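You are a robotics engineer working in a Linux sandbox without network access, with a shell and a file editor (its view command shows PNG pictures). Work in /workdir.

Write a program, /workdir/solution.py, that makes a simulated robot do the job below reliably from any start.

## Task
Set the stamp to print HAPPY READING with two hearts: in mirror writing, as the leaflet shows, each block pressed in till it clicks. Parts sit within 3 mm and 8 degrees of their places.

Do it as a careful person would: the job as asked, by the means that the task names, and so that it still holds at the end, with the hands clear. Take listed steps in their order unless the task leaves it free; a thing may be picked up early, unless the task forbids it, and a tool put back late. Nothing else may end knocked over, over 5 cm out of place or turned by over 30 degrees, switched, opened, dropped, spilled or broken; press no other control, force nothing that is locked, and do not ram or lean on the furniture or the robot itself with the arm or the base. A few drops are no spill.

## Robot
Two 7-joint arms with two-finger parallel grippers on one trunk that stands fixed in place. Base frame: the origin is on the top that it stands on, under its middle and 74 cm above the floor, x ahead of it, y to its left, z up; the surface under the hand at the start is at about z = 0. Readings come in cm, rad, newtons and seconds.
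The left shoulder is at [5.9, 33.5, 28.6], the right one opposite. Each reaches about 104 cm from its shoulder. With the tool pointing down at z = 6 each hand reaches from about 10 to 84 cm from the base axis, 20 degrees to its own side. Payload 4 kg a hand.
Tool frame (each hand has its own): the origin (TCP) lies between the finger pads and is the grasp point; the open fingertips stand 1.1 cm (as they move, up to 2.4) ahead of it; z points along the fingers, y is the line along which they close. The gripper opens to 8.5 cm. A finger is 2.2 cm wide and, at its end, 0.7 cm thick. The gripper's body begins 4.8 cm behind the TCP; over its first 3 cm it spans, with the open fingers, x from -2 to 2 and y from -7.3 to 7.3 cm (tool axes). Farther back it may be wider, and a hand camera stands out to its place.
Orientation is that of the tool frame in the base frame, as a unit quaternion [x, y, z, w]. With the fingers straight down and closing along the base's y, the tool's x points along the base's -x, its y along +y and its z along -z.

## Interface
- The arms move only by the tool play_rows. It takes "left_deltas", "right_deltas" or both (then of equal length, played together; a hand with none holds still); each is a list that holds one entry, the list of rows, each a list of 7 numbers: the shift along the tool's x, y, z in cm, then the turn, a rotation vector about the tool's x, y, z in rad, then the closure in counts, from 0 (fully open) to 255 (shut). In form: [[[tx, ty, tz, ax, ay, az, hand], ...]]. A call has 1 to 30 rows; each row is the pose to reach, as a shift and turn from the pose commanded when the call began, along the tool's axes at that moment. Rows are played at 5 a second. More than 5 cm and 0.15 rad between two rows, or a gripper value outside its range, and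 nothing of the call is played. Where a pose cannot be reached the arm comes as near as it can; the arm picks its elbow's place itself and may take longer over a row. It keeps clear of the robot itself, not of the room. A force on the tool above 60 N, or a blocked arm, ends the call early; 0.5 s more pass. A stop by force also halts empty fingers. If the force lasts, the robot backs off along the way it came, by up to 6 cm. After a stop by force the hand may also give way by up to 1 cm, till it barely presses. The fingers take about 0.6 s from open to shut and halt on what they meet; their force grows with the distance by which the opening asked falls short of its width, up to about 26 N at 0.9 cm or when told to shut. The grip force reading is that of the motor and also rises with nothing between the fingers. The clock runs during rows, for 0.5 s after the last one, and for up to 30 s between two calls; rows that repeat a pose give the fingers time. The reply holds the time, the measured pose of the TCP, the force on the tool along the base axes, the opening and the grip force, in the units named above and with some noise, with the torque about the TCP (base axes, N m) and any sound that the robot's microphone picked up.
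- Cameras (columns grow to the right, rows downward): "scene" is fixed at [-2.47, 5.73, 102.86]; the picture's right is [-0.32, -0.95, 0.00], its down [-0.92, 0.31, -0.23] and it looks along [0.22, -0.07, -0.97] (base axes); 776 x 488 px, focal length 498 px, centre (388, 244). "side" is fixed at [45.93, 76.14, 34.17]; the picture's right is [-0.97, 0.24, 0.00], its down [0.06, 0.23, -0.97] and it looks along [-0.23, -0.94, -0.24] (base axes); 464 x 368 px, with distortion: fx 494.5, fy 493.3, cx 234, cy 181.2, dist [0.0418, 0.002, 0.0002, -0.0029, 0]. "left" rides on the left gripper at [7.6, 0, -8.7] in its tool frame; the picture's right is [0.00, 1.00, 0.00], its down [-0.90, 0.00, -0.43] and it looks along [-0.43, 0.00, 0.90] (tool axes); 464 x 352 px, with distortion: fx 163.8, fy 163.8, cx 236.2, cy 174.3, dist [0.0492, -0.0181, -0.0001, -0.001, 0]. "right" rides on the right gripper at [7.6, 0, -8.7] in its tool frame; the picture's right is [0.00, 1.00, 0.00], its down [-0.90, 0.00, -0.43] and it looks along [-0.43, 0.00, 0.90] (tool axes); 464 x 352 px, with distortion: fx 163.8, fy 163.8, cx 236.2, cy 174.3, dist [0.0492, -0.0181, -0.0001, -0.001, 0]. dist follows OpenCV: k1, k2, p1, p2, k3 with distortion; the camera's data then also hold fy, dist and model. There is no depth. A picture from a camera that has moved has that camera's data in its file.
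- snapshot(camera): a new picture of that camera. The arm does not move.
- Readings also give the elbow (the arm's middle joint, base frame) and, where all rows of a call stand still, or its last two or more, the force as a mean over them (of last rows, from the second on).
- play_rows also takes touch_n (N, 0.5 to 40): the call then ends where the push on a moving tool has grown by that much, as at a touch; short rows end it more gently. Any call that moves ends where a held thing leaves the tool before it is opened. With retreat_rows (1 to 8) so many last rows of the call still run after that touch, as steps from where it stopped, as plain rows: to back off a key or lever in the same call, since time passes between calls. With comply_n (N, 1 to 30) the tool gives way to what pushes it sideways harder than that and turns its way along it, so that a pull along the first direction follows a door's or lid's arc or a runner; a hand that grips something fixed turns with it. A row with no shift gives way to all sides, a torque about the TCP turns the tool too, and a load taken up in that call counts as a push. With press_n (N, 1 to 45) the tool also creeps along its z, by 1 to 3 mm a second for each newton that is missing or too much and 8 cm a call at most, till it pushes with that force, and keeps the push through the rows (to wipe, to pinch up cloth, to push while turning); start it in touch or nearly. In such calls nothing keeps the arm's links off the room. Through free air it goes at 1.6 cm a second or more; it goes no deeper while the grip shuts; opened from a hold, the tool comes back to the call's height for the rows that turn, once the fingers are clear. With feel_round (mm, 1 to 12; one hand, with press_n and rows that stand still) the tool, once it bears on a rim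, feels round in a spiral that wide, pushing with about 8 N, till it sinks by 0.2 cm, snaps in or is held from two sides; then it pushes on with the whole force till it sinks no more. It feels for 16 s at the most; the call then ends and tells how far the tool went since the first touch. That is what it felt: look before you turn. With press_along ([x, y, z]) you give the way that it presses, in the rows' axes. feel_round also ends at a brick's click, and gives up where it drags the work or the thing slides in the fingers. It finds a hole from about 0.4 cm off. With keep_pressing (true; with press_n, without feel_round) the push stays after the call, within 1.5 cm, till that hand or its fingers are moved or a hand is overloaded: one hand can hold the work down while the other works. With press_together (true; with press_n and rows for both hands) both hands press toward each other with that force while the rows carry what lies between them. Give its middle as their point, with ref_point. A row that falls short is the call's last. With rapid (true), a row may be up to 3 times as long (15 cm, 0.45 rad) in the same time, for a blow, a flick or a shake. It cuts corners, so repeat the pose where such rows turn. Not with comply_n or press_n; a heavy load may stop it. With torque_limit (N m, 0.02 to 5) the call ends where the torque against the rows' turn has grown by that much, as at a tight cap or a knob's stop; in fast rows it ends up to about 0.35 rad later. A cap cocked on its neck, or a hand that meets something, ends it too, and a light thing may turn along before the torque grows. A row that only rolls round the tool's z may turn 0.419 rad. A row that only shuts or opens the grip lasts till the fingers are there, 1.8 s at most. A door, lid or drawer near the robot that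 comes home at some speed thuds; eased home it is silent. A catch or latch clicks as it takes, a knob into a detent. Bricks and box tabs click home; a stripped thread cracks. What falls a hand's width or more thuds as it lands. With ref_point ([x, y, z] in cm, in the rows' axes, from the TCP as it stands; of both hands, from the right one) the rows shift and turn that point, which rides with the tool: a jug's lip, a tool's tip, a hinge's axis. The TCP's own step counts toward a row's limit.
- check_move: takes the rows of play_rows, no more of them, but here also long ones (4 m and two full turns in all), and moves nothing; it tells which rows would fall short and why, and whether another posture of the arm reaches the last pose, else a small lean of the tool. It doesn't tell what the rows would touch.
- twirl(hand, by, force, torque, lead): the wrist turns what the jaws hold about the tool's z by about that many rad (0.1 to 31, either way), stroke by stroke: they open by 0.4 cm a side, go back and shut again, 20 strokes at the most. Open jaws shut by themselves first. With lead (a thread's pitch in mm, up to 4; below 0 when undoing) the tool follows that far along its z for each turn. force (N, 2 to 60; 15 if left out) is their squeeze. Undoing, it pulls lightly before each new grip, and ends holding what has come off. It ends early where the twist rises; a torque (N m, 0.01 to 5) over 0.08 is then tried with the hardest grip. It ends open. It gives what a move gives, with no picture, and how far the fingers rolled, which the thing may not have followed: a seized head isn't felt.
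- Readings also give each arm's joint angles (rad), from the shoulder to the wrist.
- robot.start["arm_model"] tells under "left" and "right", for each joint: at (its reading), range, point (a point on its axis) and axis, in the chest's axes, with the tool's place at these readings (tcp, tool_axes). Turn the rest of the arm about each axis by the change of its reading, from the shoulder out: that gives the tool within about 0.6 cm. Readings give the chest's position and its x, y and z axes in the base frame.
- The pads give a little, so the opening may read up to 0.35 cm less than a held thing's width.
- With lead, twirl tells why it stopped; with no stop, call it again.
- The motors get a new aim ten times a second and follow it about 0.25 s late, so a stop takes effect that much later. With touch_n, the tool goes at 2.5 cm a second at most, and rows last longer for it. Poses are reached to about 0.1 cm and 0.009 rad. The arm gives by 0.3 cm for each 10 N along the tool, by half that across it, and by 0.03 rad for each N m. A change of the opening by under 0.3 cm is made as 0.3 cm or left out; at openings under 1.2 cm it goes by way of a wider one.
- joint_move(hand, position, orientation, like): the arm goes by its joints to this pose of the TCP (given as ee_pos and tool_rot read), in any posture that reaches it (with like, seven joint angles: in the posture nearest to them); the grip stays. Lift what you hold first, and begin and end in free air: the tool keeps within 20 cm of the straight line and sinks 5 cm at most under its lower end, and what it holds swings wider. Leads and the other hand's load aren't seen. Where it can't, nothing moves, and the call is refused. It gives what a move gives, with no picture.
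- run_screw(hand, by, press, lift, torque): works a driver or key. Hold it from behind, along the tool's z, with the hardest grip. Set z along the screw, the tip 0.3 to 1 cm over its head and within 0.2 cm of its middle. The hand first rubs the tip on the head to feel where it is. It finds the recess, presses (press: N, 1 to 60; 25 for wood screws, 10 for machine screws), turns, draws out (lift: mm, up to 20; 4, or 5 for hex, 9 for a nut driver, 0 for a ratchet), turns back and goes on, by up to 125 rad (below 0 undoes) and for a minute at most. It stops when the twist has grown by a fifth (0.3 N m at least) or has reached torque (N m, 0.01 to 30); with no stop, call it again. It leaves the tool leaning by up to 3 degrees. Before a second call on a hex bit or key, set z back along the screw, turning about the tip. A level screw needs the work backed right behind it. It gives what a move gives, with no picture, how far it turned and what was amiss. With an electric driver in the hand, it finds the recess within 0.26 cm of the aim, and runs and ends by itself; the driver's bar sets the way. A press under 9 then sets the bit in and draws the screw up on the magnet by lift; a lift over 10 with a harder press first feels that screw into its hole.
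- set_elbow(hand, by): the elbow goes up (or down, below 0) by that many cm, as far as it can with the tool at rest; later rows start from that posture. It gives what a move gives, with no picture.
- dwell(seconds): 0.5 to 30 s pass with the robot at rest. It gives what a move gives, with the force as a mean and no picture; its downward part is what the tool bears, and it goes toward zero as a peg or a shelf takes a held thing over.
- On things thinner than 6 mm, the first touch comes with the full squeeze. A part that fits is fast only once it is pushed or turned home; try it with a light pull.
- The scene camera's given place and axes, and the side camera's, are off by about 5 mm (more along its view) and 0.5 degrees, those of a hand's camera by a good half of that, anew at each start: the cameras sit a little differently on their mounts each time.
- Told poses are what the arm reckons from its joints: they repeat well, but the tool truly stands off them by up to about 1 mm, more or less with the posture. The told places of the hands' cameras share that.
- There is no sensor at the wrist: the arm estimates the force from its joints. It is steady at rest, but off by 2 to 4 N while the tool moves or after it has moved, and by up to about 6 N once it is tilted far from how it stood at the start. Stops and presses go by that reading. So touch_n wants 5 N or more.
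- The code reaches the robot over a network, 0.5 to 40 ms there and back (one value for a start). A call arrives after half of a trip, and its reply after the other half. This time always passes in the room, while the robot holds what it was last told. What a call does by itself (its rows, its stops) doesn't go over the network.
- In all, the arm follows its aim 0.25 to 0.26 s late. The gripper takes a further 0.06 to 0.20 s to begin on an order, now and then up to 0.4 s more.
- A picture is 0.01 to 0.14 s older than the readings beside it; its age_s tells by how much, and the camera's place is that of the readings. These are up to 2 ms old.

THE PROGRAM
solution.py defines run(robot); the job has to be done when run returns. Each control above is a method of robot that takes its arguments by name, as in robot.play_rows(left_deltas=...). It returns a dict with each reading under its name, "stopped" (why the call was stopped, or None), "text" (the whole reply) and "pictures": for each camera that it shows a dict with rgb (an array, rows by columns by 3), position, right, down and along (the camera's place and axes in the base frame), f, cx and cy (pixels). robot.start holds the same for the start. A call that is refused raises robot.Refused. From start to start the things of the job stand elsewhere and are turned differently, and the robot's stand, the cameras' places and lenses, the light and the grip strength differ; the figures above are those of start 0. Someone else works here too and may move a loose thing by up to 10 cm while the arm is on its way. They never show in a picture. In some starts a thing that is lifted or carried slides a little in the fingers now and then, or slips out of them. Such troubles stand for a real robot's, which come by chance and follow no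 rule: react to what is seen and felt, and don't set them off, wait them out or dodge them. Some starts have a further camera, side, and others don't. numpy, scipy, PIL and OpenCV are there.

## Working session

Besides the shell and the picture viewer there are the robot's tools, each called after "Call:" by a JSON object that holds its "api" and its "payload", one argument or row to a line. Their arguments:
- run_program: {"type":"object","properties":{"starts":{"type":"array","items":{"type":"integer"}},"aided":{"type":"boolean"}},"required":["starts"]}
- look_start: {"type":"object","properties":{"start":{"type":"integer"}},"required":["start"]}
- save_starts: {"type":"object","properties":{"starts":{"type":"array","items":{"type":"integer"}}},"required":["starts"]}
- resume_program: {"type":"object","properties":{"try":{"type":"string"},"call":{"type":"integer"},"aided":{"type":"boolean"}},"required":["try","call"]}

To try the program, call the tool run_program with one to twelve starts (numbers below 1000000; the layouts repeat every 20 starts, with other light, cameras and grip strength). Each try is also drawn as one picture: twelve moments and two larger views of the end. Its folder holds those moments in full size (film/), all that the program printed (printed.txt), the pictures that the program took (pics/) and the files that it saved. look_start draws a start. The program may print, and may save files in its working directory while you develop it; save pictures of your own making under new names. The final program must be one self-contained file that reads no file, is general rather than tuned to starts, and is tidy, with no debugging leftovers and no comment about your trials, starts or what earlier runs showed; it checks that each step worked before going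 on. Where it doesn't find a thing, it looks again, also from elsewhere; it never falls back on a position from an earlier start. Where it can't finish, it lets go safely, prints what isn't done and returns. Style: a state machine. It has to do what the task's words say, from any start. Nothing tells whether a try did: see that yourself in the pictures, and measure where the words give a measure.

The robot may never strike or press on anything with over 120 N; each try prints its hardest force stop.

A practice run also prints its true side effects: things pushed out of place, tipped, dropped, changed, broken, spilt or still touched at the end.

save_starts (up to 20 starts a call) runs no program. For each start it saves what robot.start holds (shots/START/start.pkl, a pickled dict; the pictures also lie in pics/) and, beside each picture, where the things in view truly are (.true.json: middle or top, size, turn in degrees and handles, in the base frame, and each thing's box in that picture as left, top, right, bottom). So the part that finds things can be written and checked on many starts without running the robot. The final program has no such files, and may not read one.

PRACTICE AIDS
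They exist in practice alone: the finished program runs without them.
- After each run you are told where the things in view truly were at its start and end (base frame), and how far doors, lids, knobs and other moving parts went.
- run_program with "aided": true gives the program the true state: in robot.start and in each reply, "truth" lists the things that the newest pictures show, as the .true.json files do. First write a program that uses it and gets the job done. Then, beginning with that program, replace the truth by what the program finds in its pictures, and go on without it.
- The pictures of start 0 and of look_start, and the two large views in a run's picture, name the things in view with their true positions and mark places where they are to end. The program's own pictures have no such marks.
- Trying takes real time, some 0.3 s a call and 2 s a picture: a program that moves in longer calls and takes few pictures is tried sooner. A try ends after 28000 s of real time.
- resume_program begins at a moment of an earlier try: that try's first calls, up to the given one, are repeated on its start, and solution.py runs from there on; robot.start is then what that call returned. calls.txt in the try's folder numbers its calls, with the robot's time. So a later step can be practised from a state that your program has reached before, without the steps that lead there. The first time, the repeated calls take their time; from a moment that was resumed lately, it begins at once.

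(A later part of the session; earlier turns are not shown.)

Call:
{"api": "run_program", "payload": {
  "starts": [117,119,156,153,175,121]
}}

```text
start 117: the program ran to its end; ended at 649 s after 478 calls; force stops 0; side effects: none; picture: runs/030_start117/film.png
truly, at the start (base frame, cm): stamp mount middle [38.2, -16.4, 2.1], turned -89.0 degrees; stamp block middle [29.2, -13.7, 2.1], turned 47.0 degrees; stamp block middle [30.1, -5.2, 2.1], turned 14.0 degrees; stamp block middle [26.5, 24.8, 2.1], turned -126.0 degrees; stamp block middle [38.9, 13.9, 2.1], turned 131.0 degrees; stamp block middle [3.5, -24.1, 1.3], turned 137.0 degrees; stamp block middle [27.5, 5.8, 2.1], turned 92.0 degrees; stamp block middle [25.0, -0.8, 2.1], turned 133.0 degrees; stamp block middle [15.4, 23.6, 1.3], turned -9.0 degrees; stamp block middle [19.6, -17.6, 2.1], turned 77.0 degrees; stamp block middle [12.6, 10.1, 1.3], turned -136.0 degrees; stamp block middle [43.2, -4.3, 2.1], turned 169.0 degrees; stamp block middle [37.8, -0.4, 2.1], turned 119.0 degrees; stamp block middle [22.7, -36.9, 2.1], turned 13.0 degrees; stamp block middle [16.7, -6.5, 1.3], turned 2.0 degrees; greeting stamp leaflet middle [61.6, -6.9, 13.3], turned -91.0 degrees
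truly, at the end (base frame, cm): stamp mount middle [38.3, -16.4, 2.1], turned -89.0 degrees; stamp block middle [40.9, -23.1, 3.9], turned -89.0 degrees; stamp block middle [40.9, -20.8, 3.9], turned -89.0 degrees; stamp block middle [35.8, -18.7, 3.9], turned -89.0 degrees; stamp block middle [40.8, -16.3, 3.9], turned -89.0 degrees; stamp block middle [40.8, -14.1, 3.9], turned -89.0 degrees; stamp block middle [40.7, -11.8, 3.9], turned -89.0 degrees; stamp block middle [40.7, -9.6, 3.9], turned -89.0 degrees; stamp block middle [35.9, -23.2, 3.9], turned -88.0 degrees; stamp block middle [35.9, -20.9, 3.9], turned -89.0 degrees; stamp block middle [40.8, -18.6, 3.9], turned -89.0 degrees; stamp block middle [35.8, -16.4, 3.9], turned -89.0 degrees; stamp block middle [35.8, -14.2, 3.9], turned 91.0 degrees; stamp block middle [35.7, -11.9, 3.9], turned 91.0 degrees; stamp block middle [35.7, -9.7, 3.9], turned -89.0 degrees; colour wheel leaflet middle [63.4, -42.0, 101.3], turned -90.0 degrees
carry: the right hand did not arrive: stopped in row 5 (right hand): the held thing left the tool; the commanded pose is now the measured one
align: the block has slid in the fingers
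put_down: the left hand did not arrive: stopped in row 6 (left hand): the held thing left the tool; the commanded pose is now the measured one
The stamp is set.

start 119: the program ran to its end; ended at 700 s after 510 calls; force stops 0; side effects: none; picture: runs/030_start119/film.png
truly, at the start (base frame, cm): stamp mount middle [29.5, 4.5, 2.1], turned -90.0 degrees; stamp block middle [39.1, 5.9, 2.1], turned 109.0 degrees; stamp block middle [31.4, -17.4, 2.1], turned 16.0 degrees; stamp block middle [14.7, 22.9, 1.1], turned -145.0 degrees; stamp block middle [37.7, 11.1, 2.1], turned -140.0 degrees; stamp block middle [17.9, -19.0, 2.1], turned -109.0 degrees; stamp block middle [31.7, 26.2, 2.1], turned -5.0 degrees; stamp block middle [13.9, 6.4, 1.3], turned -161.0 degrees; stamp block middle [1.5, 21.2, 1.3], turned 37.0 degrees; stamp block middle [18.8, -11.8, 2.1], turned -57.0 degrees; stamp block middle [15.7, 12.9, 1.1], turned -180.0 degrees; stamp block middle [41.5, 25.1, 2.1], turned -25.0 degrees; stamp block middle [41.7, -13.2, 2.1], turned 28.0 degrees; stamp block middle [26.3, -20.9, 2.1], turned -79.0 degrees; stamp block middle [21.3, 2.7, 2.1], turned -156.0 degrees; greeting stamp leaflet middle [61.6, 9.1, 13.3], turned -89.0 degrees
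truly, at the end (base frame, cm): stamp mount middle [29.6, 3.8, 2.1], turned -89.0 degrees; stamp block middle [32.2, -2.9, 3.9], turned -89.0 degrees; stamp block middle [32.1, -0.7, 3.9], turned 91.0 degrees; stamp block middle [27.1, 1.5, 3.9], turned -89.0 degrees; stamp block middle [32.1, 3.8, 3.9], turned -88.0 degrees; stamp block middle [32.0, 6.1, 3.9], turned -89.0 degrees; stamp block middle [32.0, 8.3, 3.9], turned -89.0 degrees; stamp block middle [32.0, 10.6, 3.9], turned -89.0 degrees; stamp block middle [27.2, -3.0, 3.9], turned -89.0 degrees; stamp block middle [27.1, -0.7, 3.9], turned -89.0 degrees; stamp block middle [32.1, 1.6, 3.9], turned -89.0 degrees; stamp block middle [27.1, 3.8, 3.9], turned -89.0 degrees; stamp block middle [27.0, 6.0, 3.9], turned 91.0 degrees; stamp block middle [27.0, 8.3, 3.9], turned -89.0 degrees; stamp block middle [27.0, 10.5, 3.9], turned -89.0 degrees
align: the block has slid in the fingers
approach: the right hand did not arrive: it fell short
approach: the arm does not reach the block this way
insert: the right hand did not arrive: it fell short
The stamp is set.

start 156: the program ran to its end; ended at 577 s after 424 calls; force stops 0; side effects: none; picture: runs/030_start156/film.png
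truly, at the start (base frame, cm): stamp mount middle [24.5, -5.5, 2.1], turned -90.0 degrees; stamp block middle [37.4, -25.9, 2.1], turned -119.0 degrees; stamp block middle [28.4, -24.2, 2.1], turned -35.0 degrees; stamp block middle [11.5, 8.1, 1.3], turned 111.0 degrees; stamp block middle [37.5, -6.7, 2.1], turned 53.0 degrees; stamp block middle [14.1, -14.4, 2.1], turned -104.0 degrees; stamp block middle [29.7, 13.8, 2.1], turned 146.0 degrees; stamp block middle [11.0, -1.2, 1.3], turned -173.0 degrees; stamp block middle [14.9, 23.9, 2.1], turned -97.0 degrees; stamp block middle [21.6, -21.6, 2.1], turned -69.0 degrees; stamp block middle [20.7, 25.5, 2.1], turned -47.0 degrees; stamp block middle [34.7, 15.5, 2.1], turned 101.0 degrees; stamp block middle [37.8, -14.2, 2.1], turned -30.0 degrees; stamp block middle [18.4, -39.0, 2.1], turned -124.0 degrees; stamp block middle [4.3, -12.1, 1.3], turned -117.0 degrees; greeting stamp leaflet middle [57.3, -9.1, 13.3], turned -90.0 degrees
truly, at the end (base frame, cm): stamp mount middle [24.6, -5.7, 2.1], turned -90.0 degrees; stamp block middle [27.1, 1.1, 3.9], turned -90.0 degrees; stamp block middle [27.1, -10.1, 3.9], turned -90.0 degrees; stamp block middle [27.1, -7.9, 3.9], turned -90.0 degrees; stamp block middle [27.1, -5.6, 3.9], turned -90.0 degrees; stamp block middle [27.1, -3.4, 3.9], turned -90.0 degrees; stamp block middle [27.1, -1.1, 3.9], turned -90.0 degrees; stamp block middle [27.2, -12.4, 3.9], turned -90.0 degrees; stamp block middle [22.2, -12.4, 3.9], turned -90.0 degrees; stamp block middle [22.1, -10.2, 3.9], turned -90.0 degrees; stamp block middle [22.1, -7.9, 3.9], turned -90.0 degrees; stamp block middle [22.1, -5.7, 3.9], turned -90.0 degrees; stamp block middle [22.1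, -3.4, 3.9], turned 90.0 degrees; stamp block middle [22.1, -1.2, 3.9], turned -90.0 degrees; stamp block middle [22.1, 1.1, 3.9], turned -90.0 degrees
The stamp is set.

start 153: the program ran to its end; ended at 708 s after 477 calls; force stops 0; side effects: none; picture: runs/030_start153/film.png
truly, at the start (base frame, cm): stamp mount middle [24.5, -10.5, 2.1], turned -90.0 degrees; stamp block middle [35.3, -30.0, 2.1], turned 112.0 degrees; stamp block middle [38.5, -17.1, 2.1], turned 136.0 degrees; stamp block middle [8.4, -14.7, 1.3], turned -170.0 degrees; stamp block middle [34.2, 11.3, 2.1], turned -146.0 degrees; stamp block middle [16.6, -39.8, 2.1], turned -26.0 degrees; stamp block middle [38.2, -9.9, 2.1], turned 76.0 degrees; stamp block middle [13.3, -17.3, 2.1], turned 148.0 degrees; stamp block middle [14.0, 21.5, 2.1], turned 99.0 degrees; stamp block middle [-0.1, -26.6, 1.3], turned 94.0 degrees; stamp block middle [7.9, 7.5, 1.3], turned 163.0 degrees; stamp block middle [37.5, -5.8, 2.1], turned -16.0 degrees; stamp block middle [25.6, -25.4, 2.1], turned -113.0 degrees; stamp block middle [14.9, -9.2, 2.1], turned -7.0 degrees; stamp block middle [2.3, -11.9, 1.3], turned 132.0 degrees; greeting stamp leaflet middle [56.9, -17.7, 13.3], turned -90.0 degrees
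truly, at the end (base frame, cm): stamp mount middle [24.7, -10.2, 2.1], turned -90.0 degrees; stamp block middle [27.1, -3.5, 3.9], turned -90.0 degrees; stamp block middle [27.2, -14.7, 3.9], turned 90.0 degrees; stamp block middle [27.2, -12.5, 3.9], turned -90.0 degrees; stamp block middle [27.2, -10.2, 3.9], turned -90.0 degrees; stamp block middle [27.2, -8.0, 3.9], turned -90.0 degrees; stamp block middle [27.2, -5.7, 3.9], turned -90.0 degrees; stamp block middle [27.2, -17.0, 3.9], turned -90.0 degrees; stamp block middle [22.2, -17.0, 3.9], turned -90.0 degrees; stamp block middle [22.2, -14.7, 3.9], turned -90.0 degrees; stamp block middle [22.2, -12.5, 3.9], turned -90.0 degrees; stamp block middle [22.2, -10.2, 3.9], turned -90.0 degrees; stamp block middle [22.2, -8.0, 3.9], turned -90.0 degrees; stamp block middle [22.2, -5.7, 3.9], turned 90.0 degrees; stamp block middle [22.1, -3.5, 3.9], turned -90.0 degrees; colour wheel leaflet middle [58.4, -47.0, 101.3], turned -90.0 degrees
approach: the left hand did not arrive: it fell short
approach: the left hand did not arrive: it fell short
approach: the block does not lie as it did
inspect: a block is not where it was seen
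inspect: a block is not where it was seen
approach: the block does not lie as it did
The stamp is set.

start 175: the program ran to its end; ended at 523 s after 396 calls; force stops 0; side effects: none; picture: runs/030_start175/film.png
truly, at the start (base frame, cm): stamp mount middle [28.1, -0.5, 2.1], turned -113.0 degrees; stamp block middle [40.0, -1.6, 2.1], turned 60.0 degrees; stamp block middle [27.3, -17.9, 2.1], turned -147.0 degrees; stamp block middle [21.8, 28.3, 2.1], turned 76.0 degrees; stamp block middle [36.3, 20.2, 2.1], turned -68.0 degrees; stamp block middle [26.9, -34.3, 2.1], turned -77.0 degrees; stamp block middle [41.7, 12.1, 2.1], turned 5.0 degrees; stamp block middle [18.8, 13.7, 2.1], turned 41.0 degrees; stamp block middle [16.3, 8.6, 1.3], turned -163.0 degrees; stamp block middle [11.2, -12.8, 1.3], turned -179.0 degrees; stamp block middle [14.2, 1.5, 1.3], turned -156.0 degrees; stamp block middle [37.3, 12.5, 2.1], turned -172.0 degrees; stamp block middle [39.2, -12.6, 2.1], turned -159.0 degrees; stamp block middle [16.7, -28.2, 1.3], turned -5.0 degrees; stamp block middle [18.5, -34.3, 2.1], turned 119.0 degrees; greeting stamp leaflet middle [62.8, -2.9, 13.3], turned -91.0 degrees
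truly, at the end (base frame, cm): stamp mount middle [28.0, -0.4, 2.1], turned -113.0 degrees; stamp block middle [27.7, -7.6, 3.9], turned -113.0 degrees; stamp block middle [28.5, -5.5, 3.9], turned -113.0 degrees; stamp block middle [24.8, -1.5, 3.9], turned -113.0 degrees; stamp block middle [30.3, -1.4, 3.9], turned -113.0 degrees; stamp block middle [31.2, 0.7, 3.9], turned -113.0 degrees; stamp block middle [32.1, 2.8, 3.9], turned -113.0 degrees; stamp block middle [32.9, 4.8, 3.9], turned -113.0 degrees; stamp block middle [23.1, -5.6, 3.9], turned -113.0 degrees; stamp block middle [23.9, -3.6, 3.9], turned -113.0 degrees; stamp block middle [29.4, -3.4, 3.9], turned -113.0 degrees; stamp block middle [25.7, 0.6, 3.9], turned -113.0 degrees; stamp block middle [26.6, 2.6, 3.9], turned -113.0 degrees; stamp block middle [27.5, 4.7, 3.9], turned 67.0 degrees; stamp block middle [28.3, 6.8, 3.9], turned -113.0 degrees
The stamp is set.

start 121: the program ran to its end; ended at 602 s after 481 calls; force stops 0; side effects: none; picture: runs/030_start121/film.png
truly, at the start (base frame, cm): stamp mount middle [29.5, -15.5, 2.1], turned -90.0 degrees; stamp block middle [39.1, -28.6, 2.1], turned -78.0 degrees; stamp block middle [39.2, -17.0, 2.1], turned -140.0 degrees; stamp block middle [24.1, 4.6, 2.1], turned -118.0 degrees; stamp block middle [40.2, -12.3, 2.1], turned -55.0 degrees; stamp block middle [21.2, -22.8, 2.1], turned 29.0 degrees; stamp block middle [41.5, -1.5, 2.1], turned -116.0 degrees; stamp block middle [8.9, -2.5, 1.3], turned 20.0 degrees; stamp block middle [14.6, 7.6, 1.1], turned 4.0 degrees; stamp block middle [9.2, -16.4, 1.3], turned -28.0 degrees; stamp block middle [20.7, -15.2, 2.1], turned -157.0 degrees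; stamp block middle [33.9, 6.6, 2.1], turned -149.0 degrees; stamp block middle [43.9, -30.5, 2.1], turned -85.0 degrees; stamp block middle [25.7, -28.1, 2.1], turned 32.0 degrees; stamp block middle [13.4, -47.5, 1.3], turned 138.0 degrees; greeting stamp leaflet middle [62.9, -14.8, 13.3], turned -90.0 degrees
truly, at the end (base frame, cm): stamp mount middle [29.5, -15.5, 2.1], turned -90.0 degrees; stamp block middle [32.1, -22.3, 3.9], turned -89.0 degrees; stamp block middle [32.0, -20.0, 3.9], turned -89.0 degrees; stamp block middle [27.0, -17.8, 3.9], turned -90.0 degrees; stamp block middle [32.0, -13.3, 3.9], turned -90.0 degrees; stamp block middle [32.0, -15.5, 3.9], turned -90.0 degrees; stamp block middle [32.0, -11.0, 3.9], turned -90.0 degrees; stamp block middle [32.0, -8.8, 3.9], turned -90.0 degrees; stamp block middle [27.1, -22.3, 3.9], turned -90.0 degrees; stamp block middle [27.0, -20.0, 3.9], turned -90.0 degrees; stamp block middle [32.0, -17.8, 3.9], turned -90.0 degrees; stamp block middle [27.0, -15.5, 3.9], turned -90.0 degrees; stamp block middle [27.0, -13.3, 3.9], turned -89.0 degrees; stamp block middle [27.0, -11.0, 3.9], turned -90.0 degrees; stamp block middle [27.0, -8.8, 3.9], turned -90.0 degrees; colour wheel leaflet middle [63.4, -52.0, 101.3], turned -90.0 degrees
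The stamp is set.
```

```bash
cd /workdir && cat > dev/res_030.txt <<'E'
117: 38.3 -16.4 -89; 40.9 -23.1 3.9 -89; 40.9 -20.8 3.9 -89; 35.8 -18.7 3.9 -89; 40.8 -16.3 3.9 -89; 40.8 -14.1 3.9 -89; 40.7 -11.8 3.9 -89; 40.7 -9.6 3.9 -89; 35.9 -23.2 3.9 -88; 35.9 -20.9 3.9 -89; 40.8 -18.6 3.9 -89; 35.8 -16.4 3.9 -89; 35.8 -14.2 3.9 91; 35.7 -11.9 3.9 91; 35.7 -9.7 3.9 -89
119: 29.6 3.8 -89; 32.2 -2.9 3.9 -89; 32.1 -0.7 3.9 91; 27.1 1.5 3.9 -89; 32.1 3.8 3.9 -88; 32.0 6.1 3.9 -89; 32.0 8.3 3.9 -89; 32.0 10.6 3.9 -89; 27.2 -3.0 3.9 -89; 27.1 -0.7 3.9 -89; 32.1 1.6 3.9 -89; 27.1 3.8 3.9 -89; 27.0 6.0 3.9 91; 27.0 8.3 3.9 -89; 27.0 10.5 3.9 -89
156: 24.6 -5.7 -90; 27.1 1.1 3.9 -90; 27.1 -10.1 3.9 -90; 27.1 -7.9 3.9 -90; 27.1 -5.6 3.9 -90; 27.1 -3.4 3.9 -90; 27.1 -1.1 3.9 -90; 27.2 -12.4 3.9 -90; 22.2 -12.4 3.9 -90; 22.1 -10.2 3.9 -90; 22.1 -7.9 3.9 -90; 22.1 -5.7 3.9 -90; 22.1 -3.4 3.9 90; 22.1 -1.2 3.9 -90; 22.1 1.1 3.9 -90
153: 24.7 -10.2 -90; 27.1 -3.5 3.9 -90; 27.2 -14.7 3.9 90; 27.2 -12.5 3.9 -90; 27.2 -10.2 3.9 -90; 27.2 -8.0 3.9 -90; 27.2 -5.7 3.9 -90; 27.2 -17.0 3.9 -90; 22.2 -17.0 3.9 -90; 22.2 -14.7 3.9 -90; 22.2 -12.5 3.9 -90; 22.2 -10.2 3.9 -90; 22.2 -8.0 3.9 -90; 22.2 -5.7 3.9 90; 22.1 -3.5 3.9 -90
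175: 28.0 -0.4 -113; 27.7 -7.6 3.9 -113; 28.5 -5.5 3.9 -113; 24.8 -1.5 3.9 -113; 30.3 -1.4 3.9 -113; 31.2 0.7 3.9 -113; 32.1 2.8 3.9 -113; 32.9 4.8 3.9 -113; 23.1 -5.6 3.9 -113; 23.9 -3.6 3.9 -113; 29.4 -3.4 3.9 -113; 25.7 0.6 3.9 -113; 26.6 2.6 3.9 -113; 27.5 4.7 3.9 67; 28.3 6.8 3.9 -113
121: 29.5 -15.5 -90; 32.1 -22.3 3.9 -89; 32.0 -20.0 3.9 -89; 27.0 -17.8 3.9 -90; 32.0 -13.3 3.9 -90; 32.0 -15.5 3.9 -90; 32.0 -11.0 3.9 -90; 32.0 -8.8 3.9 -90; 27.1 -22.3 3.9 -90; 27.0 -20.0 3.9 -90; 32.0 -17.8 3.9 -90; 27.0 -15.5 3.9 -90; 27.0 -13.3 3.9 -89; 27.0 -11.0 3.9 -90; 27.0 -8.8 3.9 -90
E
python3 dev/check.py < dev/res_030.txt
R="runs/02[345]_start*/printed.txt runs/030_start*/printed.txt"
for k in "slid in" "left the tool" "fell short" "did not close" "The stamp is set"; do echo "$k: events $(cat $R | grep -c "$k") tries $(grep -l "$k" $R | wc -l):" $(grep -l "$k" $R | sed 's/.*start//; s/\/.*//'); done
echo; md5sum solution.py runs/030_start121/solution.py; grep -nE "DBG|truth|pickle|open\(|imwrite|chaos" solution.py; grep -n "^import\|^from" solution.py; grep -n "#" solution.py | sed 's/.*# //' | grep -v '^---' | cut -c1-110
python3 - <<'E'
import cv2,glob,numpy as np
ims=[]
for d in sorted(glob.glob('/workdir/runs/030_start*')):
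    p=[x for x in sorted(glob.glob(d+'/pics/*.png')) if 'left' in x or 'right' in x][-1]
    im=cv2.imread(p)[:280,22:442].copy(); cv2.putText(im,d.split('start')[1],(5,25),0,0.8,(0,255,255),2); ims.append(im)
cv2.imwrite('/workdir/dev/a.png',np.vstack([np.hstack(ims[k:k+3]) for k in (0,3)]))
E
```

```text
117 OK  *HAPPY*READING flip 0 worst 0.6 mm, 1 deg z 3.9 3.9
119 OK  *HAPPY*READING flip 0 worst 0.9 mm, 1 deg z 3.9 3.9
156 OK  *HAPPY*READING flip 0 worst 1.1 mm, 0 deg z 3.9 3.9
153 OK  *HAPPY*READING flip 0 worst 1.1 mm, 0 deg z 3.9 3.9
175 OK  *HAPPY*READING flip 0 worst 0.5 mm, 0 deg z 3.9 3.9
121 OK  *HAPPY*READING flip 0 worst 1.1 mm, 1 deg z 3.9 3.9
slid in: events 16 tries 11: 45 46 48 50 53 56 57 58 59 117 119
left the tool: events 5 tries 4: 43 45 53 117
fell short: events 9 tries 4: 51 53 119 153
did not close: events 2 tries 2: 47 59
The stamp is set: events 26 tries 26: 40 41 42 43 44 45 46 47 48 49 50 51 52 53 54 55 56 57 58 59 117 119 121 153 156 175

05d347a52c19de0f1b3c83be6dc1fc5c  solution.py
05d347a52c19de0f1b3c83be6dc1fc5c  runs/030_start121/solution.py
7:import functools
8:import itertools
9:from collections import Counter, namedtuple
11:import cv2
12:import numpy as np
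13:from scipy.optimize import least_squares
14:from scipy.spatial.transform import Rotation
The kit. A block's frame lies in its middle: z out of its face, y to the top of its glyph.
The mount's frame lies in the middle of its top, with the axes of a block that is set in it.
in the leaflet's order; * is a heart
logarithms of red, green and blue, less that of green
kept free of arms
of the upper arm; at 0 the elbow stands highest
the mirrored strokes, in tenths of a mm
these look the same after half a turn
points of the mount, and where a picture shows them
where the peg rests before it is pressed in
the blocks that lie about; unread ones have no label
the sockets that hold their block
by label
the parts of the robot that stand on the top
above the mount, its blocks and whatever lies about
the pose last commanded
the opening last commanded
the pose of the held block in the tool's frame
of the latest travel
those at or on the way to which something went wrong
in the tool's frame
the tool's pose in the block's frame
it ends in the seat or else put to rest
after so many for one socket, the others have their turn
raised where a picture shows too little to fit anything to
of the block that is being taken
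the poses of blocks that could not be taken
sockets, and the poses of blocks in the way of the one for each
where the camera has searched from
by socket
places where something may have fallen
heard before the block went in
a block has been let go in its socket, but not been seen there
sockets whose block has not clicked
now apart from any block that it touches
```

View /workdir/dev/a.png

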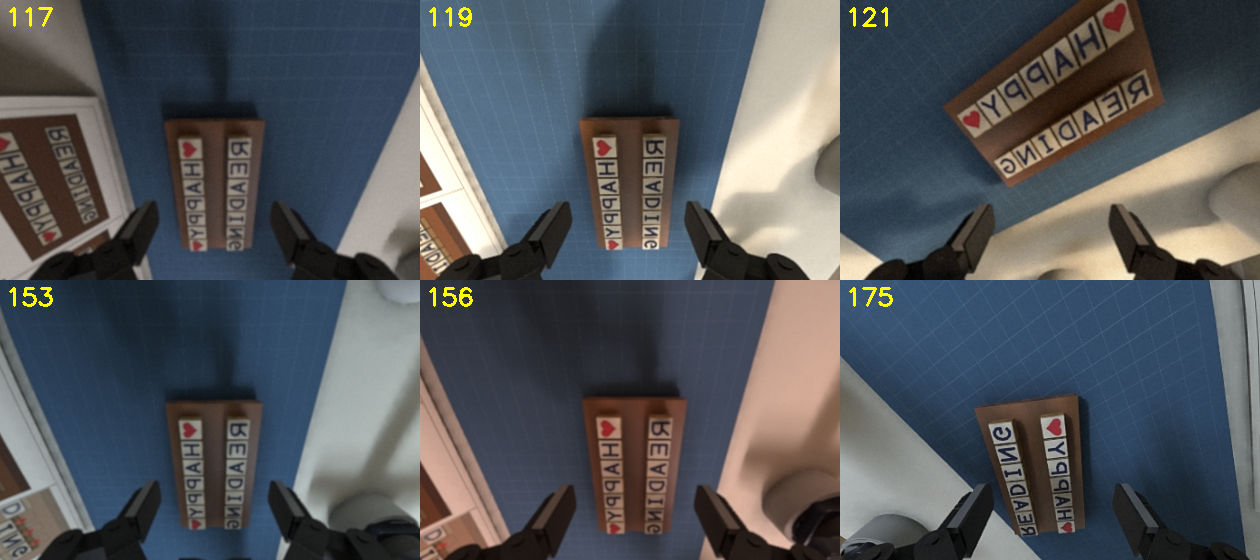

